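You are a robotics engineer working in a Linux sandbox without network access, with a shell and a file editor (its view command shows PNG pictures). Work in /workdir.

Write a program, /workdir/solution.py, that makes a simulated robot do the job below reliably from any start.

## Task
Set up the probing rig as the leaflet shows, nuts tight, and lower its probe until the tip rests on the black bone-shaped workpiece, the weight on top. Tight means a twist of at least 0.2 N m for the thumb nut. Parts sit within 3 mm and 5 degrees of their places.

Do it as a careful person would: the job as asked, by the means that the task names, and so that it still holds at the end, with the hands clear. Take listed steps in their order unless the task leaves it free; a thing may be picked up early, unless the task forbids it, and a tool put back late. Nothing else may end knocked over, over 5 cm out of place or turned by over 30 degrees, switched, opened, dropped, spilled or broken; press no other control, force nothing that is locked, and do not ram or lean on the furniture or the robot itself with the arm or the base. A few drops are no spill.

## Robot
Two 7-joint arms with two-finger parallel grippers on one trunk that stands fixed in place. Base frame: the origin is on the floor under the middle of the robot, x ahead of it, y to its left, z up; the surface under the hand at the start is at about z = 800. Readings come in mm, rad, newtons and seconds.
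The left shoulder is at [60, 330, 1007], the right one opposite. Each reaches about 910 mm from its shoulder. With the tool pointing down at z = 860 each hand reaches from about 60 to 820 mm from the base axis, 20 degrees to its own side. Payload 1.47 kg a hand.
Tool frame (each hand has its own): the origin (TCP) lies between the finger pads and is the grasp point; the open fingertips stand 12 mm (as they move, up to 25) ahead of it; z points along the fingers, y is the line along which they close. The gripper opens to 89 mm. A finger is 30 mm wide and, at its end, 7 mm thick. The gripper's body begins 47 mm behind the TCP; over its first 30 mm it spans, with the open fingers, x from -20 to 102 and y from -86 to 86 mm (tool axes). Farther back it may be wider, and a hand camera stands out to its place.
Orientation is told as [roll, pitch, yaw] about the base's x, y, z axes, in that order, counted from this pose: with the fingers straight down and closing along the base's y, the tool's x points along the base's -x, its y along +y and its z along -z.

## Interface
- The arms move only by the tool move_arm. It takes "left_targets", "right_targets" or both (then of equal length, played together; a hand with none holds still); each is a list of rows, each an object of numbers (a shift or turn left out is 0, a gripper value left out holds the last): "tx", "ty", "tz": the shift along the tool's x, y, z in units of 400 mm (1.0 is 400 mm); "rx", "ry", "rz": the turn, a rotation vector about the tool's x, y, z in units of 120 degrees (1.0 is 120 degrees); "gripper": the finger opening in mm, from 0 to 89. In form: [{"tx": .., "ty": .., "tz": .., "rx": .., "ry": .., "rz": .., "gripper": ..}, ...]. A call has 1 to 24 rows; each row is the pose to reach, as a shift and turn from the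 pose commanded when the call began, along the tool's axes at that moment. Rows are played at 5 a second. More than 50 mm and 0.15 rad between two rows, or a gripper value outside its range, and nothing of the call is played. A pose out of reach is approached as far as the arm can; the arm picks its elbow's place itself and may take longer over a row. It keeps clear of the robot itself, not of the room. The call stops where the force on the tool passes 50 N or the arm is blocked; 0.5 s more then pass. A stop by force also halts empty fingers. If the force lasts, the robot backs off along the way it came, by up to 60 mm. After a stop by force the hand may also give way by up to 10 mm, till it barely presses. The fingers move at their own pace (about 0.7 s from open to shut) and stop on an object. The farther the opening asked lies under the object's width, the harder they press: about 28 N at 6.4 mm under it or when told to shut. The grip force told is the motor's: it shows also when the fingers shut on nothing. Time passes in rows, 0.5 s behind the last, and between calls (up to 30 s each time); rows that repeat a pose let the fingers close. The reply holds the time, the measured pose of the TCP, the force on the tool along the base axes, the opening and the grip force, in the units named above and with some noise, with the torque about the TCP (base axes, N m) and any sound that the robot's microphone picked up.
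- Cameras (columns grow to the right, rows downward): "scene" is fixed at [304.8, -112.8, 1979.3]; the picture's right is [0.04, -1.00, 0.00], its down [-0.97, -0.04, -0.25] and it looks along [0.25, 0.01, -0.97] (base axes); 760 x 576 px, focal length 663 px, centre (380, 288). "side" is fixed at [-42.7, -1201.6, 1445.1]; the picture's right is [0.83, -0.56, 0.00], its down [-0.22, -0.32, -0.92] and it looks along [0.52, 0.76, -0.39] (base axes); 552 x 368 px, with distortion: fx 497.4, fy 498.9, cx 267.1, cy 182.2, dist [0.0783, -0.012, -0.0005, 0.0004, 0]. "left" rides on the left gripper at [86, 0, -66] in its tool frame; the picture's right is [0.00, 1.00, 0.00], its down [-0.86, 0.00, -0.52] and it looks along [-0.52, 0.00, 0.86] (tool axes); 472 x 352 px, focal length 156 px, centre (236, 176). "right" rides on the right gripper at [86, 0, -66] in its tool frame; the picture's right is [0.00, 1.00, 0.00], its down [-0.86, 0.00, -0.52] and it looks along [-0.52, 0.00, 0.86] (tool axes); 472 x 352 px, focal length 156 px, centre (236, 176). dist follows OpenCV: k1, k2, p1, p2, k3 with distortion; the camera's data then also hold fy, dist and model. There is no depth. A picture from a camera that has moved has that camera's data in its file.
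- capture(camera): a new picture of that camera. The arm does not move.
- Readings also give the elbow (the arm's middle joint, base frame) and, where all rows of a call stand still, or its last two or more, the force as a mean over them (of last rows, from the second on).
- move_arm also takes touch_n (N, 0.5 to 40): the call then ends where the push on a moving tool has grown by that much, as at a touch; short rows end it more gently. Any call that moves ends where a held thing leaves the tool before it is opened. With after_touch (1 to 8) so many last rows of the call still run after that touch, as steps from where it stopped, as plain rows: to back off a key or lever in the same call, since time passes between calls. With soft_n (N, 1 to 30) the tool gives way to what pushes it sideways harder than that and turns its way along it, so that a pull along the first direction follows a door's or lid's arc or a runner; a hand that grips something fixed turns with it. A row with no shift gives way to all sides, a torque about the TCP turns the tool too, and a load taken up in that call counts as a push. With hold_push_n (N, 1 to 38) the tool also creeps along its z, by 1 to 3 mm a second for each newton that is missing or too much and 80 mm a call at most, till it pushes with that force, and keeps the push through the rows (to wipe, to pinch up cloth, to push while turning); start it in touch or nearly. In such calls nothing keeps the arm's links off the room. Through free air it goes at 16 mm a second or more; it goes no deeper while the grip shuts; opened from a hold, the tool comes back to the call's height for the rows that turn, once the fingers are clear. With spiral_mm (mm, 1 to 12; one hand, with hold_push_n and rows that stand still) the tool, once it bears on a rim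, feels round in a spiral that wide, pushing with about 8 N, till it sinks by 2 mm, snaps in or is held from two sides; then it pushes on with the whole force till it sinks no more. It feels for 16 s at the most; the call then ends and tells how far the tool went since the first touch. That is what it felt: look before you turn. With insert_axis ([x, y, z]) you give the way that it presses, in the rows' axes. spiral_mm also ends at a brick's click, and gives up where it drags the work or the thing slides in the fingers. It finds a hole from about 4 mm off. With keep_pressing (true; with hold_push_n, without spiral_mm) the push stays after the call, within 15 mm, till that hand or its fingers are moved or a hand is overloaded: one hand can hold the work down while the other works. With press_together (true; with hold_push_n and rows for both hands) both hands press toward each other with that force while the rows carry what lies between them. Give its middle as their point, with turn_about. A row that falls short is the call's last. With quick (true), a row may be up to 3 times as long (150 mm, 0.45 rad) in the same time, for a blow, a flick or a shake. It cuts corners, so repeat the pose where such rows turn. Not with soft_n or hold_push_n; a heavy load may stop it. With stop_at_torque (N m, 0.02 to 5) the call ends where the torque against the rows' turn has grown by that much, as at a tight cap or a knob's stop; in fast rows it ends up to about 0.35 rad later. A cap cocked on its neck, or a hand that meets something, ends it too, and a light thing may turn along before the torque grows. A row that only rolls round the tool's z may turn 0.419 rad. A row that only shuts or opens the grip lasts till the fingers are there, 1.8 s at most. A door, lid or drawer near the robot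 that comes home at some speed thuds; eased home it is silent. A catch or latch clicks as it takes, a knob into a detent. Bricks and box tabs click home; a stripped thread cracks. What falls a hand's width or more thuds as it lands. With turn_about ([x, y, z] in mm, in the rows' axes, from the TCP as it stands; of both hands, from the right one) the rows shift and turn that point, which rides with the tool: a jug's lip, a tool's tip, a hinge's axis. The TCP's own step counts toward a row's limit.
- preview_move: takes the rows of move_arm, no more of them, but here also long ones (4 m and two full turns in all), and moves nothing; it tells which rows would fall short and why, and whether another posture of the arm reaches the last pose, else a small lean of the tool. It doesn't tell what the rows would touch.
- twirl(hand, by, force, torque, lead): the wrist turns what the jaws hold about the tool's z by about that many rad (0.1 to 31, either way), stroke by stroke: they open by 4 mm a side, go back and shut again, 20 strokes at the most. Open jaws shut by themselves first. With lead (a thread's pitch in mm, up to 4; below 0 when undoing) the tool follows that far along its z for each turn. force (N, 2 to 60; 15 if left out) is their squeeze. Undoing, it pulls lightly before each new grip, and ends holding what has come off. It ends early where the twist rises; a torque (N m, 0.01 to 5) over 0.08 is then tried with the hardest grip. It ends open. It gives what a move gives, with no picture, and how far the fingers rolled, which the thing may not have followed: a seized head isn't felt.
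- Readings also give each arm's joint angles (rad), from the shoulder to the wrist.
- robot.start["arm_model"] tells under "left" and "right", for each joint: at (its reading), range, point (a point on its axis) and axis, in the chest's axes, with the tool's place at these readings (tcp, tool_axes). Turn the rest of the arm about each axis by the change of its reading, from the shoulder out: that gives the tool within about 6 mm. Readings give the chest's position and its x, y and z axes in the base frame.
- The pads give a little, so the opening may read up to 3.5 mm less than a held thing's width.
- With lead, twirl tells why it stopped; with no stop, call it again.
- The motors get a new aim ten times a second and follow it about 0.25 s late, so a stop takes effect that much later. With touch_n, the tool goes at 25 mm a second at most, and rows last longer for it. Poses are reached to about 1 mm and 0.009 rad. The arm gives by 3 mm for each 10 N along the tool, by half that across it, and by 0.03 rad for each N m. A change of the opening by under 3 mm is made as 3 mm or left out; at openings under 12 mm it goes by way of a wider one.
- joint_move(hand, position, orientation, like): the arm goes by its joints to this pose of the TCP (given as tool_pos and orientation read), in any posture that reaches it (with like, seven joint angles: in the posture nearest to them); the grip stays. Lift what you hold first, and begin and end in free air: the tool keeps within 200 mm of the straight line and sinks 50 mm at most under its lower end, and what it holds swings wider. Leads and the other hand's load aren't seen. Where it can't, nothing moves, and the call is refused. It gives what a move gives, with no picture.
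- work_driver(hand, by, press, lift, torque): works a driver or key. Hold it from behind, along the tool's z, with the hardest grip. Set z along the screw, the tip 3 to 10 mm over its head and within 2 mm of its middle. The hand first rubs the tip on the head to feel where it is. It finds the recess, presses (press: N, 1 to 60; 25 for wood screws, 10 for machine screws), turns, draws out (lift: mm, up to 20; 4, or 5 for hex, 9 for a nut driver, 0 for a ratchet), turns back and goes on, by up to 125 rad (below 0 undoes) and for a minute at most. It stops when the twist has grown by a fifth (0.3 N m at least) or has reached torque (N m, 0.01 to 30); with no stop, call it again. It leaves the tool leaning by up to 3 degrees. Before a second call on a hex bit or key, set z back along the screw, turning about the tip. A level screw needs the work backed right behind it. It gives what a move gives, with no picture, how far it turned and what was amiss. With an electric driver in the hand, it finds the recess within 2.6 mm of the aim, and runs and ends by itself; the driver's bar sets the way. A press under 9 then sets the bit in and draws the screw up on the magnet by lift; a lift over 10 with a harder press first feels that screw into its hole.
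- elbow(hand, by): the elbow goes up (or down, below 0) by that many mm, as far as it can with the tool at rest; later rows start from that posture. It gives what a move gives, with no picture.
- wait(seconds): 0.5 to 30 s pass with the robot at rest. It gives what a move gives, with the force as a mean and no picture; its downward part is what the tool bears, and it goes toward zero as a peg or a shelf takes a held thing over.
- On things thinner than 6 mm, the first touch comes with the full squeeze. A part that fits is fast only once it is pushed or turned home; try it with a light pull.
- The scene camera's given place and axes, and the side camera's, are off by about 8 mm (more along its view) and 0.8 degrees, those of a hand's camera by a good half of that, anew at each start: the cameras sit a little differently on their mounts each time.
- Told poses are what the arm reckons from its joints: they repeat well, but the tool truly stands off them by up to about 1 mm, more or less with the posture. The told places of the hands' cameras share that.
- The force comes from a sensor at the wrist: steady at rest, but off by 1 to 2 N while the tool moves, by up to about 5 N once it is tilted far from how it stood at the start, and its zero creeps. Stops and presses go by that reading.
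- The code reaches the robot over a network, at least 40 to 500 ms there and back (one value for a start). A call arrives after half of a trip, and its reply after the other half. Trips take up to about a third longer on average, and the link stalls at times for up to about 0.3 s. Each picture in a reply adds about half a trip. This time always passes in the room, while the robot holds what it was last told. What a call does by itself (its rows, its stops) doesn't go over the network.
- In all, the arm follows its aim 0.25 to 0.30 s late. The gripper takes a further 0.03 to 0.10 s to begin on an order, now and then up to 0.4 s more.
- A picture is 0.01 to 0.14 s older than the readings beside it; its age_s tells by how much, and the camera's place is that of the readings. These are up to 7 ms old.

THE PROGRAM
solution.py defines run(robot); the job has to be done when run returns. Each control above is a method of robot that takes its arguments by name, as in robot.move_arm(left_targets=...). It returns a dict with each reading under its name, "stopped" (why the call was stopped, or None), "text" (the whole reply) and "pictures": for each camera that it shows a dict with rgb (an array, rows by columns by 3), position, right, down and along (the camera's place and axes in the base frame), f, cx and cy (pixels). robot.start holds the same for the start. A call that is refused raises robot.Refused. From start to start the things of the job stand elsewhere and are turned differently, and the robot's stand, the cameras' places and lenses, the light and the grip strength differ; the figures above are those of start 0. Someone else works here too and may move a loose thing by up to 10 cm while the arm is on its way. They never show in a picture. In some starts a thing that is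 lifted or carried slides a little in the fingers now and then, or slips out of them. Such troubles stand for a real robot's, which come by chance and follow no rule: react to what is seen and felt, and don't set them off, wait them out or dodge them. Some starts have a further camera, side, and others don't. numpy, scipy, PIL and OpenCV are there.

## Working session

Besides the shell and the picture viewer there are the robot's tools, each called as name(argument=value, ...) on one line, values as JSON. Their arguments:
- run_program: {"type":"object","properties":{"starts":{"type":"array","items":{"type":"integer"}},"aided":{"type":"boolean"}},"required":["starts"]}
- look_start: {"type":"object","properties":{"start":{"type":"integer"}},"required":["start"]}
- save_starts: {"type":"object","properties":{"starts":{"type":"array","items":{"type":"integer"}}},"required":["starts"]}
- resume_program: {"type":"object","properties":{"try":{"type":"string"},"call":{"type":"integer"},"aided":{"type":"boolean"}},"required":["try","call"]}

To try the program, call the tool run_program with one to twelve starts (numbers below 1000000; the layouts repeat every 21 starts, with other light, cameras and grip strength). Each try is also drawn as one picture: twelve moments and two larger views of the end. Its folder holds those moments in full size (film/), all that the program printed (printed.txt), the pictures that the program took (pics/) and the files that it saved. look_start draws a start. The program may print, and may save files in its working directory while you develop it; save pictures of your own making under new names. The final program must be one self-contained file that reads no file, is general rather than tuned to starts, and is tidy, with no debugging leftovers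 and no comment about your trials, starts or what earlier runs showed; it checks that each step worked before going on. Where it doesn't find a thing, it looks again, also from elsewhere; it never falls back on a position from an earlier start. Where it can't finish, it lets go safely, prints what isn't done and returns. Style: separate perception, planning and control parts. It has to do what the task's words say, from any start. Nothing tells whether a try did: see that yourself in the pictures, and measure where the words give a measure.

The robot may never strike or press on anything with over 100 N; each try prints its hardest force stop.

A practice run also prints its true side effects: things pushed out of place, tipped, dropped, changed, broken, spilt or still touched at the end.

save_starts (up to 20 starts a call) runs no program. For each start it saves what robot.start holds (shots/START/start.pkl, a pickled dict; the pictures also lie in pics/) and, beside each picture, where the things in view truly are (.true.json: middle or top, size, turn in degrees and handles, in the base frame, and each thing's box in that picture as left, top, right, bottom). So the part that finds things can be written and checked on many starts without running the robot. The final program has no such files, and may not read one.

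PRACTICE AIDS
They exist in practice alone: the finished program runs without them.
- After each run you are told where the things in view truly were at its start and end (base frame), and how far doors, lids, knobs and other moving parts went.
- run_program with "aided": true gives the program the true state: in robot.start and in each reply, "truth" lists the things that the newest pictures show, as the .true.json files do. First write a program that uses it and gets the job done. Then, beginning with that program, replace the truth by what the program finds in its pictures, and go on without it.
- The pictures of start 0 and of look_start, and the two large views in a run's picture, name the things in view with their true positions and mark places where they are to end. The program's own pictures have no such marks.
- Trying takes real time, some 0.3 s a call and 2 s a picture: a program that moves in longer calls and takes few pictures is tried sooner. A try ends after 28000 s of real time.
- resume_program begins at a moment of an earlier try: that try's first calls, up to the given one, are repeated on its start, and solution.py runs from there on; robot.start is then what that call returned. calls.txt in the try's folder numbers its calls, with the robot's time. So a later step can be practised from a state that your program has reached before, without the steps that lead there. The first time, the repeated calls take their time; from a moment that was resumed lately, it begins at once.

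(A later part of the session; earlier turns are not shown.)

```bash
cd /workdir; sed -n 1,400p src/c_perception.py
```

```text
# ======================================================================================================================
# Perception
# ======================================================================================================================

DIRECTIONS = 8


def told_camera(picture):
    return pose(picture["position"], rotation_from_axes([picture["right"], picture["down"], picture["along"]]))


class View:
    """A picture with its camera, its edge and colour maps, and the place of the hand that took it."""

    def __init__(self, picture, told, correction=np.eye(4), tool=None, opening=None):
        self.told = told
        self.focal, self.centre = float(picture["f"]), np.array([picture["cx"] - 0.5, picture["cy"] - 0.5])
        self.tool, self.opening = tool, opening
        self.image = cv2.GaussianBlur(np.float32(picture["rgb"]), (0, 0), 0.7)
        self.rows, self.columns = self.image.shape[:2]
        self.correct(correction)
        self._find_tones()
        self._find_edges(np.float32(picture["rgb"]))

    def correct(self, correction):
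        """Takes the camera's true seat on its mount into account."""
        self.camera = self.told @ correction
        self.eye = self.camera[:3, 3]
        self.to_camera = inverse(self.camera)
        self.depth = self.hand_depth = np.full((self.rows, self.columns), np.inf, np.float32)
        if self.tool is not None:
            boxes = finger_boxes(self.opening) + housing_boxes(self.opening)[:3]
            for box in boxes:
                self._paint(self.depth, apply(self.tool, lattice(*box)), 0.0)
            self.depth = self.hand_depth = cv2.erode(self.depth, np.ones((3, 3)))

    def from_tool(self):
        """The same view, told in the frame of the tool that took it."""
        view = copy.copy(self)
        view.camera = inverse(self.tool) @ self.camera
        view.eye, view.to_camera, view.tool = view.camera[:3, 3], inverse(view.camera), np.eye(4)
        return view

    def project(self, points):
        local = apply(self.to_camera, points)
        return local[..., :2] * self.focal / np.maximum(local[..., 2:], 5.0) + self.centre, local[..., 2]

    def hide_behind(self, parts, plates=()):
        """Notes at what depth known parts cover the picture, and blanks out the edges of known plates."""
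        self.depth = np.full_like(self.hand_depth, np.inf)
        pieces = [piece for part in parts for piece in part.pieces()]
        pixels, depths = self.project(np.reshape([piece.mean(0) for piece in pieces], (-1, 3)))
        for index in np.argsort(-depths):
            if depths[index] > 20.0 and np.abs(pixels[index] - self.centre).max() < self.columns:
                self._paint(self.depth, pieces[index], depths[index])
        self.depth = np.minimum(cv2.erode(self.depth, np.ones((3, 3))), self.hand_depth)
        blank = np.zeros(self.depth.shape, np.uint8)
        for plate in plates:
            pixels, depths, _, lengths, _ = outline_in(self, plate.shape, plate.pose[None], True)
            blank.ravel()[self.cells(pixels[0], depths[0])[0][lengths[0] > 0.0]] = 1 + plate.shape.printed
        self.depth[(cv2.dilate(blank, np.ones((3, 3))) > 0) | (cv2.dilate(blank, np.ones((5, 5))) > 1)] = 0.0

    def cells(self, pixels, depths, slack=6.0):
        """Flat pixel indices of projected points, and whether the points are in plain view."""
        column, row = np.rint(pixels[..., 0]).astype(np.int32), np.rint(pixels[..., 1]).astype(np.int32)
        inside = (column > 1) & (column < self.columns - 2) & (row > 1) & (row < self.rows - 2) & (depths > 20.0)
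        index = (row * self.columns + column) * inside
        return index, inside & (self.depth.ravel()[index] > depths + slack)

    def _paint(self, canvas, points, value):
        pixels = np.clip(self.project(points)[0], -3000, 3000)
        cv2.fillConvexPoly(canvas, cv2.convexHull(np.int32(np.rint(pixels))), float(value))

    def _find_tones(self):
        colours = self.image[self.hand_depth > 0][::7]
        light = colours.sum(1)
        table = np.median(colours[(light >= np.percentile(light, 65)) & (light <= np.percentile(light, 92))], 0)
        table = np.maximum(table, table[0] * np.array([1.0, 0.8, 0.65]))
        red, green, blue = np.moveaxis((self.image + 6.0) / (table + 6.0), -1, 0)
        is_red = (red > 1.55 * green) & (red > 1.4 * blue) & (red > 0.22)
        is_brass = (blue < 0.62 * green) & (green > 0.62 * red) & (red > 0.2)
        is_blue = (blue > 1.75 * red) & (blue > 0.25)
        plain = ~(is_red | is_brass | is_blue)
        self.tones = np.stack([plain & (green > 0.14), plain & (green < 0.52), is_red, is_brass, is_blue]).reshape(5, -1)

    def _find_edges(self, raw):
        smooth = cv2.GaussianBlur(raw, (0, 0), 1.0)
        crisp = smooth - 0.6 * cv2.GaussianBlur(raw, (0, 0), 3.0)
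        dx, dy = (cv2.Sobel(crisp, cv2.CV_32F, *order, scale=1 / 8) for order in ((1, 0), (0, 1)))
        xx, yy, xy = (dx * dx).mean(2), (dy * dy).mean(2), (dx * dy).mean(2)
        steepness = np.sqrt(np.hypot(xx - yy, 2 * xy))
        angle = 0.5 * np.arctan2(2 * xy, xx - yy)
        self.noise = max(0.3, float(np.percentile(steepness[self.hand_depth > 0], 45)))
        column, row = np.meshgrid(np.arange(self.columns, dtype=np.float32), np.arange(self.rows, dtype=np.float32))
        crest = np.ones(steepness.shape, bool)
        for side in (-1.0, 1.0):
            crest &= steepness >= cv2.remap(steepness, column + side * np.cos(angle), row + side * np.sin(angle),
                                            cv2.INTER_LINEAR)
        floor = 2.6 * self.noise + 0.2 * cv2.dilate(steepness, np.ones((7, 7)))
        strength = crest * steepness ** 3 / (steepness ** 3 + floor ** 3)
        narrow, wide = [], []
        for k in range(DIRECTIONS):
            aligned = np.float32(strength * np.maximum(np.cos(2 * (angle - k * np.pi / DIRECTIONS)), 0.0) ** 2)
            narrow.append(cv2.GaussianBlur(cv2.dilate(aligned, np.ones((3, 3))) * 0.7 + aligned * 0.3, (0, 0), 0.5))
            spread = cv2.GaussianBlur(cv2.dilate(aligned, np.ones((3, 3))), (0, 0), 1.3)
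            wide.append(np.clip(1.3 * (spread - 0.6 * cv2.blur(spread, (17, 17))), 0.0, 1.0))
        self.distances = [cv2.distanceTransform(np.uint8(~cue).reshape(crest.shape), cv2.DIST_L1, 3, dstType=cv2.CV_8U).ravel()
                          for cue in (strength > 0.35, *self.tones[1:])]
        self.edges = {False: np.uint8(np.array(narrow) * 255).ravel(), True: np.uint8(np.array(wide) * 255).ravel()}


def outline_in(view, shape, poses, fine):
    """A shape's marks in a view: pixels, depths, unit normals and lengths in pixels, with the marks themselves."""
    relative = np.float32(view.to_camera @ poses)
    eyes = -np.einsum("nji,nj->ni", relative[:, :3, :3], relative[:, :3, 3])
    marks = shape.marks(eyes, fine)
    spin = np.swapaxes(relative[:, :3, :3], 1, 2)
    points, tangents = marks.points @ spin + relative[:, None, :3, 3], marks.tangents @ spin
    depths = np.maximum(points[..., 2], 5.0)
    rays = points[..., :2] / depths[..., None]
    run = tangents[..., :2] - rays * tangents[..., 2:]
    stretch = np.sqrt(run[..., 0] ** 2 + run[..., 1] ** 2) + 1e-6
    normals = np.stack([-run[..., 1], run[..., 0]], -1) / stretch[..., None]
    return rays * view.focal + np.float32(view.centre), depths, normals, marks.lengths * stretch * view.focal / depths, marks


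def score(shape, poses, views, wide=False):
    """How well the views bear out each pose, from 0 to 1: edges where they belong, and the right colours."""
    found, sought, right_colour, coloured = np.zeros((4, len(poses)), np.float32)
    centres = apply(poses, shape.anchor)
    for view in views:
        pixels, depths = view.project(centres)
        margin = shape.size * view.focal / np.maximum(depths, 20.0)
        near = (depths > 20.0) & np.all(np.abs(pixels - view.centre) < view.centre + margin[:, None], axis=1)
        if view.tool is not None:
            near &= np.linalg.norm(centres - view.eye, axis=1) < 330.0 + shape.size
        chosen = np.flatnonzero(near)
        for batch in np.array_split(chosen, len(chosen) // 1500 + 1) if len(chosen) else ():
            pixels, depths, normals, lengths, marks = outline_in(view, shape, poses[batch], False)
            index, seen = view.cells(pixels, depths)
            direction = np.rint(np.arctan2(normals[..., 1], normals[..., 0]) * (DIRECTIONS / np.pi)).astype(np.int32)
            lengths = lengths * seen
            response = view.edges[wide][(direction % DIRECTIONS) * (view.rows * view.columns) + index]
            found[batch] += np.sum(lengths * response, 1) / 255
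            sought[batch] += lengths.sum(1)
            if len(marks.tones):
                index, seen = view.cells(*view.project(apply(poses[batch], marks.spots)))
                weights = marks.spot_weights * seen
                right_colour[batch] += np.sum(weights * view.tones[marks.tones, index], 1)
                coloured[batch] += weights.sum(1)
    return found / (sought + 40.0) * (0.15 + 0.85 * (right_colour + 1e-3) / (coloured + 1e-3))


def plainness(view, shape, before, after):
    """By how many pixels the visible marks of a shape move, on average, from one pose to another."""
    pixels, _, _, lengths, marks = outline_in(view, shape, before[None], True)
    moved = view.project(apply(after, marks.points[0]))[0]
    return np.average(np.linalg.norm(moved - pixels[0], axis=1), weights=lengths[0] + 1e-6)


def best_apart(shape, poses, scores, count, spacing, angle=0.5):
    """Indices of the best poses that differ from one another."""
    order = np.argsort(-scores)[:6000]
    centres, axes = apply(poses[order], shape.anchor), poses[order, :3, 2 if shape.round else 0]
    alive, kept = np.ones(len(order), bool), []
    while alive.any() and len(kept) < count:
        k = np.argmax(alive)
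        kept.append(order[k])
        alive &= (np.linalg.norm(centres - centres[k], axis=1) > spacing) | (axes @ axes[k] < np.cos(angle))
    return np.array(kept, int)


def climb(shape, poses, views, spread, rounds=6, tries=40):
    """Improves each pose by a shrinking random search; `spread` holds the first step sizes along and about x, y, z."""
    random = np.random.default_rng(0)
    for k in range(rounds):
        steps = random.normal(size=(len(poses), tries, 6)) * spread * 0.72 ** k
        steps[:, 0] = 0.0
        trials = twisted(poses[:, None], steps, apply(poses, shape.anchor)[:, None])
        scores = score(shape, trials.reshape(-1, 4, 4), views, wide=k < rounds // 2).reshape(len(poses), tries)
        poses = trials[np.arange(len(poses)), scores.argmax(1)]
    return poses, scores.max(1)


def match_edges(view, shape, frame, width, floor):
    """Looks for the edge (or printed line) next to each visible mark.

    Gives the marks' places, how far their pictures move along the normal for a shift of one mm, the offsets to the
    edges in pixels, the edges' strengths from 0 to 1, and the marks' lengths in pixels."""
    pixels, depths, normals, lengths, marks = outline_in(view, shape, frame[None], True)
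    points = apply(frame, marks.points[0])
    keep = view.cells(pixels[0], depths[0], -4.0)[1] & (lengths[0] > 0.05) & (points[:, 2] > floor)
    pixels, depths, normals, lengths = (array[0][keep] for array in (pixels, depths, normals, lengths))
    if len(pixels) < 4:
        return None
    reach = np.ceil(2.5 * width) + 3.0
    offsets = np.arange(-reach, reach + 0.1, 0.5)
    profile = 0.0
    for aside in (-1.0, 0.0, 1.0):
        path = pixels[:, None] + normals[:, None] * offsets[:, None] + aside * normals[:, None, ::-1] * [-1, 1]
        profile += cv2.remap(view.image, np.float32(path), None, cv2.INTER_LINEAR, borderMode=cv2.BORDER_REPLICATE) / 3
    if shape.printed:
        grey = profile.mean(2)
        signal, offsets = np.maximum(grey[:, 4:-4] - np.maximum(grey[:, :-8], grey[:, 8:]), 0.0) / 4, offsets[4:-4]
        peaks = grey[:, 4:-4]
    else:
        signal, offsets = np.sqrt(np.mean((profile[:, 3:] - profile[:, :-3]) ** 2, 2)) / 1.5, offsets[:-3] + 0.75
        peaks = signal
    floor = 4.5 * view.noise + 0.25 * signal.max(1, keepdims=True)
    strength = (signal ** 3 / (signal ** 3 + floor ** 3))[:, 1:-1]
    before, here, after = peaks[:, :-2], peaks[:, 1:-1], peaks[:, 2:]
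    strength *= (here >= before) & (here > after)
    places = offsets[1:-1] + np.clip(0.25 * (before - after) / np.minimum(before + after - 2 * here, -1e-6), -0.3, 0.3)
    choice = np.argmax(strength * np.exp(-0.5 * (places / width) ** 2), 1)
    rows = np.arange(len(pixels))
    slope = np.c_[normals * view.focal, -np.sum(normals * (pixels - view.centre), 1)] / depths[:, None]
    return points[keep], slope @ view.camera[:3, :3].T, places[rows, choice], strength[rows, choice], lengths


@dataclass
class Fit:
    pose: np.ndarray
    support: float
    seen: float
    information: np.ndarray


def fit(shape, frame, views, spread, widths=(2.5, 2.0, 1.5, 1.2, 1.0, 0.8, 0.8), play=0.6, axes=np.eye(3),
        floor=0.0, extras=()):
    """Draws a pose onto the edges in the views.

    `spread` is how far the pose may be off along and about `axes`, and `play` how far each camera may be off. Edges
    below `floor` are left out; `extras` are parts that are fixed in the same frame."""
    start = frame
    pivot = apply(frame, shape.anchor)
    basis = np.kron(np.eye(2), axes) * spread
    state = np.zeros(6 + 3 * len(views))
    support = seen = 0.0
    for width in widths:
        matrix, vector = np.eye(len(state)), -state.copy()
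        support = seen = 0.0
        for (k, view), member in itertools.product(enumerate(views), [Part(shape, np.eye(4)), *extras]):
            own = np.r_[0:6, 6 + 3 * k:9 + 3 * k]
            matched = match_edges(view, member.shape, shifted(frame, play * state[own[6:]]) @ member.pose, width, floor)
            if matched is None:
                continue
            points, slopes, offsets, strengths, lengths = matched
            jacobian = np.c_[np.c_[slopes, np.cross(points - pivot, slopes)] @ basis, play * slopes]
            weights = strengths * np.minimum(lengths, 4.0) / (1 + (offsets / (0.7 * width)) ** 2) ** 2
            matrix[np.ix_(own, own)] += jacobian.T @ (jacobian * weights[:, None])
            vector[own] += jacobian.T @ (weights * offsets)
            support += np.sum(lengths * strengths * np.exp(-0.5 * (offsets / 0.8) ** 2))
            seen += lengths.sum()
        state += 1.25 * np.linalg.solve(matrix, vector) if width > widths[-1] else np.linalg.solve(matrix, vector)
        frame = twisted(start, basis @ state[:6], pivot)
    covariance = basis @ np.linalg.inv(matrix)[:6, :6] @ basis.T
    return Fit(frame, support / (seen + 30.0), seen, np.linalg.inv(covariance + 1e-10 * np.eye(6)))


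def leeway(across, up=1e-3, tilted=1e-5, turned=1e-5):
    """A spread for `fit`."""
    return np.array([across, across, up, tilted, tilted, turned])


def around(frame, pivot, reach, step, angles):
    """Poses shifted over the table and turned about the vertical."""
    shifts = spaced(-reach, reach, step)
    moves = lattice(shifts, shifts, [0.0], [0.0], [0.0], angles)
    return twisted(frame, moves, apply(frame, pivot))


def find_in_scene(shape, view, places, angles):
    """The best few poses of a large flat thing in the scene camera's picture."""
    poses = pose(places[:, None], about("z", angles)).reshape(-1, 4, 4)
    dark = view.tones[DARK][view.cells(*view.project(apply(poses, shape.spots[::2])))[0]].mean(1)
    poses = poses[dark > 0.6]
    if not len(poses):
        return []
    poses = poses[best_apart(shape, poses, score(shape, poses, [view], wide=True), 8, 25.0, 0.2)]
    poses, scores = climb(shape, poses, [view], np.array([4, 4, 6, 0, 0, 3.0 / shape.size]), rounds=8)
    return [poses[k] for k in np.argsort(-scores)]


def find_print(view, guess, reach, angles):
    """Fits the base's printed pattern in one picture, searching round a guess."""
    poses = around(guess, np.zeros(3), reach, 2.5, angles)
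    poses = poses[best_apart(BASE_PRINT, poses, score(BASE_PRINT, poses, [view], wide=True), 4, 6.0, 0.1)]
    poses, scores = climb(BASE_PRINT, poses, [view], np.array([2, 2, 4, 0.01, 0.01, 0.02]), rounds=8, tries=60)
    return fit(BASE_PRINT, poses[scores.argmax()], [view], leeway(9.0, 9.0, 0.03, 0.05), play=0.0)


def find_plate(shape, views, guess, reach, turned):
    """Fits a tray or board that lies flat near a guess."""
    poses = around(guess, shape.anchor, reach, 4.0, spaced(-turned, turned, 0.025))
    poses = poses[best_apart(shape, poses, score(shape, poses, views, wide=True), 3, 8.0, 0.05)]
    fits = [fit(shape, frame, views, leeway(3.0, turned=0.02)) for frame in poses]
    return max(fits, key=lambda found: found.support)


def calibrate(sightings, base):
    """Finds the base and a hand camera's seat on its mount from (view, fit) pairs made with the camera as told."""
    arm_error = np.diag([0.5] * 3 + [0.002] * 3) ** 2
    whiten = [np.linalg.cholesky(np.linalg.inv(np.linalg.inv(found.information) + arm_error)).T for _, found in sightings]

    def unpack(values):
        return pose([values[0], values[1], base[2, 3]], about("z", values[2])), pose(values[3:6], turn(values[6:]))

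    def misfit(values):
        frame, seat = unpack(values)
        rows = [values[3:] / ([8.0] * 3 + [0.012] * 3)]
        for (view, found), scale in zip(sightings, whiten):
            expected = view.told @ inverse(view.told @ seat) @ frame
            shift = apply(expected, BASE_PRINT.anchor) - apply(found.pose, BASE_PRINT.anchor)
            rows.append(scale @ np.r_[shift, turn_vector(expected[:3, :3] @ found.pose[:3, :3].T)])
        return np.concatenate(rows)

    start = np.r_[base[:2, 3], heading(base), np.zeros(6)]
    return unpack(least_squares(misfit, start, loss="soft_l1", f_scale=2.0, x_scale="jac").x)


def resting_poses(shape, places, rotations):
    """The shape in each rotation with its anchor over each place and its lowest point at that place's height."""
    turned = shape.anchor @ np.swapaxes(rotations, 1, 2)
    turned[:, 2] = np.min(rotations[:, 2] @ shape.skin.T, 1)
    return pose(places[:, None] - turned, rotations).reshape(-1, 4, 4)


def likely_places(shape, views, places, height):
    """The places over which most views show the shape's colour or, for bare metal, some edge."""
    points = places + (height if shape.round else shape.height + 3.0) * UP
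    hits, looks = np.zeros((2, len(places)))
    for view in views:
        pixels, depths = view.project(points)
        index, seen = view.cells(pixels, depths)
        seen &= np.linalg.norm(points - view.eye, axis=1) < 330.0
        bare = shape.radius * view.focal / np.maximum(depths, 20.0) if shape.cue in (METAL, BLUE) else 0.0
        hits += seen * (view.distances[shape.cue][index] <= np.maximum(6.0, 1.3 * bare + 1.0))
        looks += seen
    return places[hits > 0.55 * looks + 0.3]


def overlap(first, second):
    """Whether two parts would take up the same room."""
    if np.linalg.norm(first.centre - second.centre) > 2.0 * (first.shape.size + second.shape.size):
        return False
    return any(np.any(one.shape.contains(apply(inverse(one.pose) @ other.pose, other.shape.core)))
               for one, other in ((first, second), (second, first)))


def grounded(shape, poses, ground):
    """Which poses rest on or near the ground without lying inside it."""
    return ((ground.headroom(apply(poses, shape.core), -3.0) > -1.0)
            & (ground.headroom(apply(poses, shape.skin), 0.0) < 14.0))


def settled(shape, frame, ground):
    """The pose set down on the level surface that it all but stands or lies on, or the pose as it is."""
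    slack = 0.09 if shape.size < 30.0 else 0.035
    flat = unit(frame[:3, 2] * [1.0, 1.0, 0.0])
    for axis in (UP, -UP, flat) if shape in (DOWEL, COLUMN, BUSH) else (UP, -UP):
        if frame[:3, 2] @ axis > np.cos(slack):
            frame = aligned(frame, axis, shape.anchor)
            drop = apply(frame, shape.skin)[:, 2].min() - ground.height(apply(frame, shape.anchor), 1.5)
            if abs(drop) < 4.5:
                return raised(frame, -drop)
    skin = apply(frame, shape.skin)
    drop = max(ground.headroom(skin, 0.0), min(ground.headroom(skin, -3.0), 0.0))
    return raised(frame, -drop) if -4.5 < drop < 2.5 else frame


def refit_resting(shape, frame, views, ground, across=1.5):
    """Refits a part that rests on the ground, keeping it there."""
    frame = settled(shape, frame, ground)
    wobble = 1e-3 if tilt(frame) < 1e-3 else 0.5 / shape.size
    found = fit(shape, frame, views, leeway(across, 0.3, wobble, min(0.1, across / shape.size)))
    found.pose = settled(shape, found.pose, ground)
    return found


def slide_along(shape, frame, views):
    """The best of the poses along the shape's long axis."""
    poses = frame @ pose(np.outer(np.arange(-12.0, 12.1, 1.5), UP if shape.round else [1.0, 0.0, 0.0]))
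    return poses[np.argmax(score(shape, poses, views))]


def refine(shape, frame, views):
    wobble = min(0.15, 3.0 / shape.size)
    return fit(shape, frame, views, leeway(3.0, 3.0, wobble, wobble))


def attitudes(shape):
    """Sets of rotations in which a part may be found, the likeliest set first."""
    def all_round(count, lean_axis, leans):
        count //= 1 + (shape.reversible and leans[0] != 1.0)
        span = np.pi if shape.reversible and leans[0] != 1.0 else 2 * np.pi
        return np.vstack([about("z", np.arange(count) * span / count) @ about(lean_axis, lean) for lean in leans])

    if not shape.round:
        return [all_round(120 if shape is BRIDGE else 48, "x", leans) for leans in ([0.0], [-0.6, 0.6], [-1.57, 1.57])]
    lying = all_round(60 if shape is PROBE else 36 if shape is COLUMN else 24, "y", [np.pi / 2])
```

```bash
cd /workdir; sed -n 401,800p src/c_perception.py
```

```text
    if shape is PROBE:
        return [np.eye(3)[None], lying]
    return [np.eye(3)[None], lying, all_round(16, "y", [1.0])] + [about("x", [np.pi])] * (shape in (BUSH, NUT))


def find_candidates(shape, views, ground, places, rotations, count):
    """Candidates for a part that rests at one of the places in about one of the rotations."""
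    height = np.median(apply(resting_poses(shape, np.zeros((1, 3)), rotations), shape.anchor)[:, 2])
    poses = resting_poses(shape, likely_places(shape, views, places, height), rotations)
    poses = poses[ground.headroom(apply(poses, shape.core[::3]), 0.0) > -7.0]
    if not len(poses):
        return []
    starts = 10 + 4 * count if len(rotations) == 1 or not shape.round else 50
    poses = poses[best_apart(shape, poses, score(shape, poses, views, wide=True), starts, 9.0)]
    poses, scores = climb(shape, poses, views, np.array([2.0] * 3 + [min(0.15, 4.0 / shape.size)] * 3))
    scores *= grounded(shape, poses, ground)
    return judged(shape, poses[best_apart(shape, poses, scores, count + 3, 12.0)], views, ground)


def judged(shape, poses, views, ground):
    """Parts fitted from these rough poses, each with how well the views bear it out."""
    fits = [refit_resting(shape, refine(shape, slide_along(shape, frame, views), views).pose, views, ground)
            for frame in poses]
    poses = np.array([found.pose for found in fits]).reshape(-1, 4, 4)
    scores = score(shape, poses, views) * grounded(shape, poses, ground)
    return [Part(shape, found.pose, float(np.sqrt(found.support * value))) for found, value in zip(fits, scores)]


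class World:
    """What is known of the bench, the base and the parts.

    Parts are `loose` or `mounted`. A `missed` part was not seen again where it was, but its room stays barred until it
    turns up; `decoys` looked like parts and were none; `unexplored` is room where anything may stand."""

    SURE, LIKELY, PRESENT = 0.52, 0.36, 0.3

    def __init__(self, scene):
        """Starts from the scene camera's picture, which shows the bench and the base roughly."""
        places = lattice(np.arange(450.0, 850.0, 6.0), np.arange(-250.0, 250.0, 6.0), [TABLE_LEVEL])
        self.bench = self._best(find_in_scene(BENCH, scene, places, np.radians(np.arange(-9.0, 9.1, 1.5))), "bench")
        self.bench[2, 3] = TABLE_LEVEL
        places = apply(self.bench, lattice(np.arange(-280.0, 60.0, 6.0), np.arange(-200.0, 200.0, 6.0), [0.0]))
        self.base = self._best(find_in_scene(BASE, scene, places, np.radians(np.arange(0.0, 180.0, 3.0))), "base")
        self.base[2, 3] = TABLE_LEVEL + BASE_THICKNESS
        self.trays = [self.bench @ pose([*place, 0.0]) for place in TRAY_PLACES]
        self.loose, self.missed, self.decoys = [], [], []
        self.mounted = {stud: pose(stud.place) for stud in STUDS}
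        self.unexplored = [apply(self.bench, prism(TABLE_OUTLINE, 0.0, 85.0)),
                           apply(self.base, prism(BASE_OUTLINE, 0.0, STUD_HEIGHT)),
                           apply(self.trays[1], prism(circle(55.0, TUBE_PLACE), 0.0, TRAY_HEIGHT + PROBE.height))]

    @staticmethod
    def _best(poses, name):
        if not poses:
            raise Setback(f"the {name} was not found")
        return poses[0]

    def plates(self):
        return [Part(BOARD, self.bench), Part(PLATE, self.bench), Part(BASE, raised(self.base, -BASE_THICKNESS)),
                *(Part(TRAY, tray) for tray in self.trays)]

    def holders(self):
        return [Part(shape, tray @ pose([*place, TRAY_HEIGHT])) for tray, holders in zip(self.trays, TRAY_HOLDERS)
                for shape, place in holders]

    def things(self, *without):
        """All that stands on the plates and the table, but for the given loose parts or steps' parts."""
        return (self.holders() + [part for part in self.loose if part not in without]
                + [Part(step.shape, self.base @ local) for step, local in self.mounted.items() if step not in without])

    def ground(self, things=()):
        return Terrain(TABLE_LEVEL, [piece for part in [*self.plates(), *things] for piece in part.pieces()])

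    def terrain(self, *without):
        parts = self.plates() + self.things(*without) + self.missed
        return Terrain(TABLE_LEVEL, [piece for part in parts for piece in part.pieces()]
                       + [apply(self.bench, piece) for piece in BENCH_CLUTTER] + self.unexplored)

    @contextlib.contextmanager
    def unsure_of(self, outline, step):
        """Bars a stretch of the table for a while, and the places where a tall part may stand unseen."""
        self.unexplored = [prism(outline, TABLE_LEVEL, TABLE_LEVEL + 85.0), *Part(step.shape, self.goal(step)).pieces()]
        if self.lacking(PROBE):
            stands = [self.probe_in_tube().pose] + ([self.goal(step)] if step.shape is PROBE else [])
            self.unexplored += [apply(stand, prism(circle(40.0), 0.0, PROBE.height)) for stand in stands]
        try:
            yield
        finally:
            self.unexplored = []

    def table_points(self, side, area):
        """Points over a stretch of the bench's left (0) or right (1) side, given by its ranges of x and y."""
        return apply(self.bench, lattice(*(np.arange(*span, 4.0) for span in area), [0.0]) * [1, 1 - 2 * side, 1])

    def probe_in_tube(self):
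        return Part(PROBE, self.trays[1] @ pose([*TUBE_PLACE, TRAY_HEIGHT]))

    def miss(self, part):
        self.loose = [other for other in self.loose if other is not part]
        self.missed.append(part)

    def mask(self, views, without=None, load=None):
        """Prepares views for looking at one thing: the others hide what is behind them, and their edges do not count."""
        high = isinstance(without, Step) and without.place[2] + without.shape.height > 90.0
        plates = [] if high or without is BASE else self.plates() + [Part(BASE_PRINT, self.base)]
        things = self.things(without)
        for view in views:
            view.hide_behind(things + ([Part(load.shape, view.tool @ load.pose)] if load else []), plates)

    def lacking(self, shape):
        """How many parts of this shape are neither mounted nor known to lie about."""
        return sum(step.shape is shape and step not in self.mounted for step in STEPS) - len(self.at_hand(shape))

    def at_hand(self, shape):
        return [part for part in self.loose if part.shape is shape]

    def doubtful(self):
        """The loose parts that were seen only from afar, and either not clearly or not standing upright."""
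        return [part for part in self.loose if not part.examined and (part.support < self.SURE or tilt(part.pose) > 0.05)]

    def in_the_way(self, step):
        """The loose parts that lie where a step's part is to go."""
        footprint = Terrain(0.0, Part(step.shape, self.goal(step)).pieces())
        return [part for part in self.loose if footprint.height(part.skin, 3.0).max() > 0.0]

    def lying_over(self, part):
        """The other loose parts that this one would lift with it."""
        footprint = Terrain(np.inf, part.pieces())
        return [other for other in self.loose
                if other is not part and np.sum(other.skin[:, 2] > footprint.height(other.skin) - 2.0) > 4]

    def review(self, step, views, spot, reach):
        """Finds anew what lies within reach of a spot, at a time when the given step is due."""
        if apart(self.base[:3, 3], spot) < reach + BASE.size and not self.follow_base(views):
            self.search_base(views)
        self.follow_swaying(views)
        for side, tray in enumerate(self.trays):
            if apart(tray[:3, 3], spot) < reach + TRAY.size:
                self.follow_tray(side, views)
        for part in [part for part in self.loose if apart(part.centre, spot) < reach]:
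            if not self.follow_part(part, views):
                self.miss(part)
        on_place = None
        if step not in self.mounted and self.lacking(step.shape) and apart(self.goal(step)[:3, 3], spot) < reach:
            on_place = self.find_on_place(step, views)
        points = spot + lattice(*[spaced(-reach, reach, 4.0)] * 2, [0.0])
        for shape in PART_SHAPES:
            rival = on_place.support + 0.1 if on_place and shape is step.shape else 0.0
            self.search(shape, views, points[apart(points, spot) <= reach], max(self.LIKELY, rival))
        if on_place and on_place.support > self.PRESENT and self.lacking(step.shape):
            self.loose.append(Part(step.shape, on_place.pose, examined=True))
        for part in self.loose:
            part.examined |= apart(part.centre, spot) < 40.0
            if step not in self.mounted and part.shape is step.shape and self.in_place(step, part.pose):
                self.loose = [other for other in self.loose if other is not part]
                self.mounted[step] = inverse(self.base) @ part.pose
        self.clear_missed(step, views)

    def clear_missed(self, step, views):
        """Frees the room of missed parts that have turned up, are plainly gone or would bar the step that is due."""
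        present = self.loose + [Part(step.shape, self.goal(step))]
        self.missed = [part for part in self.missed if self.lacking(part.shape) and not self.gone([part], views)
                       and not any(overlap(part, other) for other in present)]

    def search(self, shape, views, points, least=LIKELY, on_top=False):
        """Looks for the lacking parts of one shape over these points of the table, and notes those found.

        They are taken to rest on the table or a plate or, with `on_top`, also on other things."""
        if not self.lacking(shape):
            return
        ground = self.ground(self.things() if on_top else ())
        places = np.c_[points[:, :2], ground.height(points, 4.5)]
        earlier = [part.pose for part in self.missed if part.shape is shape and apart(points, part.centre).min() < 10.0]
        candidates = []

        def add(parts, prior):
            for part in parts:
                part.support += prior - 0.12 * sum(overlap(part, decoy) for decoy in self.decoys if decoy.shape is shape)
                candidates.append(part)

        self.mask(views)
        add(judged(shape, earlier, views, ground), 0.04)
        for rank, rotations in enumerate(attitudes(shape)):
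            if self.lacking(shape):
                self.mask(views)
                add(find_candidates(shape, views, ground, places, rotations, self.lacking(shape)), -0.015 * rank ** 1.5)
                self._accept(candidates, max(least, self.SURE))
        self._accept(candidates, least)

    def _accept(self, candidates, least):
        for part in sorted(candidates, key=lambda candidate: -candidate.support):
            if (part.support >= least and self.lacking(part.shape)
                    and not any(overlap(part, other) for other in self.loose + self.things()[len(self.holders()):])):
                self.loose.append(part)

    def follow_base(self, views, load=None):
        """Refits the base, which shifts at a touch; tells whether the views bear it out as far as they show it."""
        found = self._fit_base(self.base, views, load)
        if found.seen < 350.0:
            return True
        if found.support > 0.4:
            self.base = found.pose
        return found.support > 0.4

    def search_base(self, views, load=None):
        """Looks for the base round the place where it stood; tells whether it was found."""
        for view in views:
            view.hide_behind([Part(load.shape, view.tool @ load.pose)] if load else [])
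        poses = around(raised(self.base, -BASE_THICKNESS), BASE.anchor, 126.0, 6.0, np.arange(-1.6, 1.6, 0.05))
        poses = poses[best_apart(BASE, poses, score(BASE, poses, views, wide=True), 6, 12.0, 0.1)]
        poses = raised(climb(BASE, poses, views, np.array([3.0, 3.0, 0.0, 0.0, 0.0, 0.025]))[0], BASE_THICKNESS)
        fits = [self._fit_base(frame @ pose(np.zeros(3), about("z", angle)), views, load)
                for frame in poses for angle in (0.0, np.pi)]
        best = max(fits, key=lambda found: found.support)
        if best.support > 0.4:
            self.base = best.pose
        return best.support > 0.4

    def _fit_base(self, frame, views, load):
        known, self.base = self.base, frame
        self.mask(views, BASE, load)
        self.base = known
        return fit(BASE_PRINT, frame, views, leeway(2.0, turned=0.015), play=0.4,
                   extras=[Part(BASE, pose(-BASE_THICKNESS * UP))])

    def follow_tray(self, side, views):
        """Looks for a tray that the views should show and do not; what lies on it goes along with it."""
        for view in views:
            view.hide_behind([])
        before = self.trays[side]
        staying = fit(TRAY, before, views, leeway(2.0, turned=0.01))
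        if staying.seen < 400.0 or staying.support > 0.45:
            return
        found = find_plate(TRAY, views, before, 104.0, 0.5)
        if found.seen > 400.0 and found.support > staying.support + 0.2:
            self.trays[side] = found.pose
            for part in self.loose:
                if np.all(np.abs(apply(inverse(before), part.centre)[:2]) < TRAY_OUTLINE.max(0)):
                    part.pose = found.pose @ inverse(before) @ part.pose
                    part.support, part.examined = self.LIKELY, False

    def follow_part(self, part, views):
        """Refits a loose part; tells whether the views show it where it was or close by."""
        self.mask(views, part)
        shape, ground = part.shape, self.ground()
        found = refit_resting(shape, part.pose, views, ground)
        rivals = around(found.pose, shape.anchor, 15.0, 1.5, np.array([0.0, -4.0, 4.0, -8.0, 8.0]) / shape.size)
        merits = score(shape, rivals, views)
        if merits.max() > 1.3 * score(shape, found.pose[None], views)[0] + 0.03:
            found = refit_resting(shape, rivals[merits.argmax()], views, ground)
        if found.support < 0.45 and len(views) > 1:
            spread = np.array([3.0] * 3 + [min(0.15, 4.0 / shape.size)] * 3)
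            rivals, merits = climb(shape, np.tile(found.pose, (6, 1, 1)), views, spread, rounds=8)
            rival = refit_resting(shape, refine(shape, rivals[merits.argmax()], views).pose, views, ground)
            if rival.support > found.support + 0.1 and grounded(shape, rival.pose, ground):
                found = rival
        if found.support < (0.22 if apart(apply(found.pose, shape.anchor), part.centre) < 6.0 else self.SURE):
            return False
        part.pose = found.pose
        return True

    def gone(self, parts, views):
        """Those of the parts that the views should show and do not."""
        self.mask(views)
        fits = {part: fit(part.shape, part.pose, views, leeway(2.0, 2.0, 0.02, 0.02)) for part in parts
                if min(np.linalg.norm(part.centre - view.eye) for view in views) < 220.0}
        return [part for part, found in fits.items() if found.seen > 80.0 and found.support < 0.12]

    def fit_mounted(self, step, frame, views, spread, load=None):
        self.mask(views, step, load)
        return fit(step.shape, frame, views, spread, floor=apply(self.base, step.place)[2] + step.sunk - 1.0)

    def find_on_place(self, step, views):
        """Fits a step's part anywhere on its way down into its place and, if it sways, at any lean."""
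        self.mask(views, step)
        goal, heights = self.goal(step), np.arange(0.0, step.stroke + 3.0, 1.0)
        poses, priors = raised(goal, heights), np.where(heights < step.thread + 1.5, 1.1, 1.0)
        if step.sways:
            leans = np.sinh(np.arange(-22, 23) * 0.09) * 0.09
            moves = lattice([0.0], [0.0], [0.0, -6.0, -13.0], leans, leans, [0.0])
            moves = moves[(moves[:, 2] == 0.0) | (np.hypot(moves[:, 3], moves[:, 4]) > 0.12)]
            poses = np.vstack([poses, twisted(goal, moves, apply(self.base, GUIDE_CENTRE))])
            priors = np.r_[priors, 1.1 - 0.4 * np.hypot(moves[:, 3], moves[:, 4])]
        spread = leeway(1.5, 1.0, 0.02) if step.sways else leeway(0.8, 1.0, 0.5 / step.shape.size, 0.25 / step.shape.size)
        return self.fit_mounted(step, poses[np.argmax(score(step.shape, poses, views) * priors)], views, spread)

    def in_place(self, step, frame):
        """Whether a step's part sits where it belongs in this pose, anywhere on its thread or at any lean in its guide."""
        goal, shape = self.goal(step), step.shape
        if step.sways:
            real, planned = (apply(one, shape.anchor) - apply(self.base, GUIDE_CENTRE) for one in (frame, goal))
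            lean = np.arccos(unit(real)[2])
            return lean < 0.4 and -3.0 - 13.0 * (lean > 0.12) < np.linalg.norm(real) - np.linalg.norm(planned) < 3.0
        goal = raised(goal, np.clip(frame[2, 3] - goal[2, 3], 0.0, step.thread))
        askew = tilt(frame) if shape.round else gap(frame, goal)[1]
        return np.linalg.norm(apply(frame, shape.anchor) - apply(goal, shape.anchor)) < 2.7 and askew < 0.08

    def upright(self, step):
        """The pose of a swaying part when it stands plumb in the middle of the bridge's hole."""
        guide = next(other for other in STEPS if other.shape is BUSH)
        return raised(self.goal(guide), step.place[2] - guide.place[2])

    def follow_swaying(self, views):
        """Refits the mounted parts that sway, as far as the views show them."""
        for step in [step for step in self.mounted if step.sways]:
            found = self.find_on_place(step, views)
            if found.support > self.PRESENT and found.seen > 200.0 and self.in_place(step, found.pose):
                self.mounted[step] = inverse(self.base) @ found.pose

    def follow_mates(self, step, views, load):
        """Refits the parts that a step's part goes onto."""
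        for mate in step.mates:
            if mate not in STUDS:
                spread = leeway(0.7, 0.3, 0.01) if mate.sways else leeway(0.5, 0.3, 0.003, 0.005)
                found = self.fit_mounted(mate, self.base @ self.mounted[mate], views, spread, load)
                self.mounted[mate] = inverse(self.base) @ found.pose

    def goal(self, step):
        """Where a step's part is to go, given how its mates really stand."""
        frame = pose(step.place)
        if step.mates:
            tops = [mate.shape.height * UP for mate in step.mates]
            planned = np.array([mate.place + top for mate, top in zip(step.mates, tops)])
            real = np.array([apply(self.mounted[mate], top) for mate, top in zip(step.mates, tops)])
            turned = np.arctan2(*(real[-1] - real[0] + [1e-3, 0.0, 0.0])[1::-1])
            frame = pose(step.place + np.mean(real - planned, 0) * [1.0, 1.0, 0.0], about("z", turned))
        return self.base @ frame

    def follow_load(self, load, views, lifted_along):
        """The pose in which a held part now sits in the tool's frame.

        The grasp tells its place better than a picture does, so that place stands unless the views plainly show that
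        the part has swung or slid between the pads: against the way it was lifted, downwards, or in between."""
        for view in views:
            view.hide_behind([], self.plates() + self.things() + [Part(BASE_PRINT, self.base)])
        pads = np.array([0.0, 0.0, finger_reach(views[-1].opening) - 8.0])
        moves = lattice(np.arange(-3.0, 3.1, 1.0), [0.0], np.arange(-3.0, 18.1, 0.75), [0.0], np.arange(-6, 7) * 0.04, [0.0])
        prior = np.exp(-np.abs(moves) @ [0.06, 0.0, 0.005, 0.0, 1.2, 0.0])
        unmoved = np.all(np.abs(moves) <= [1.1, 0.0, 1.6, 0.0, 0.01, 0.0], axis=1)
        slopes = [np.arctan2(-up[0], -up[2]) for up in (lifted_along, views[-1].tool[2, :3])]
        views = [view.from_tool() for view in views]
        options, staying = [], 0.0
        for axes in about("y", spaced(min(slopes), max(slopes), 0.6)):
            poses = twisted(load.pose, moves @ np.kron(np.eye(2), axes).T, pads)
            merits = score(load.shape, poses, views) * prior
            options.append((merits.max(), poses[merits.argmax()], axes))
            staying = max(staying, merits[unmoved].max())
        merit, frame, axes = max(options, key=lambda option: option[0])
        if merit < 1.2 * staying + 0.02 or plainness(views[-1], load.shape, load.pose, frame) < 3.0:
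            return load.pose
        spread = np.array([0.4, 0.2, 1.5, 0.003, 0.01, 0.003])
        return fit(load.shape, frame, views, spread, (1.5, 1.2, 1.0, 0.8, 0.8), 0.0, axes).pose
```

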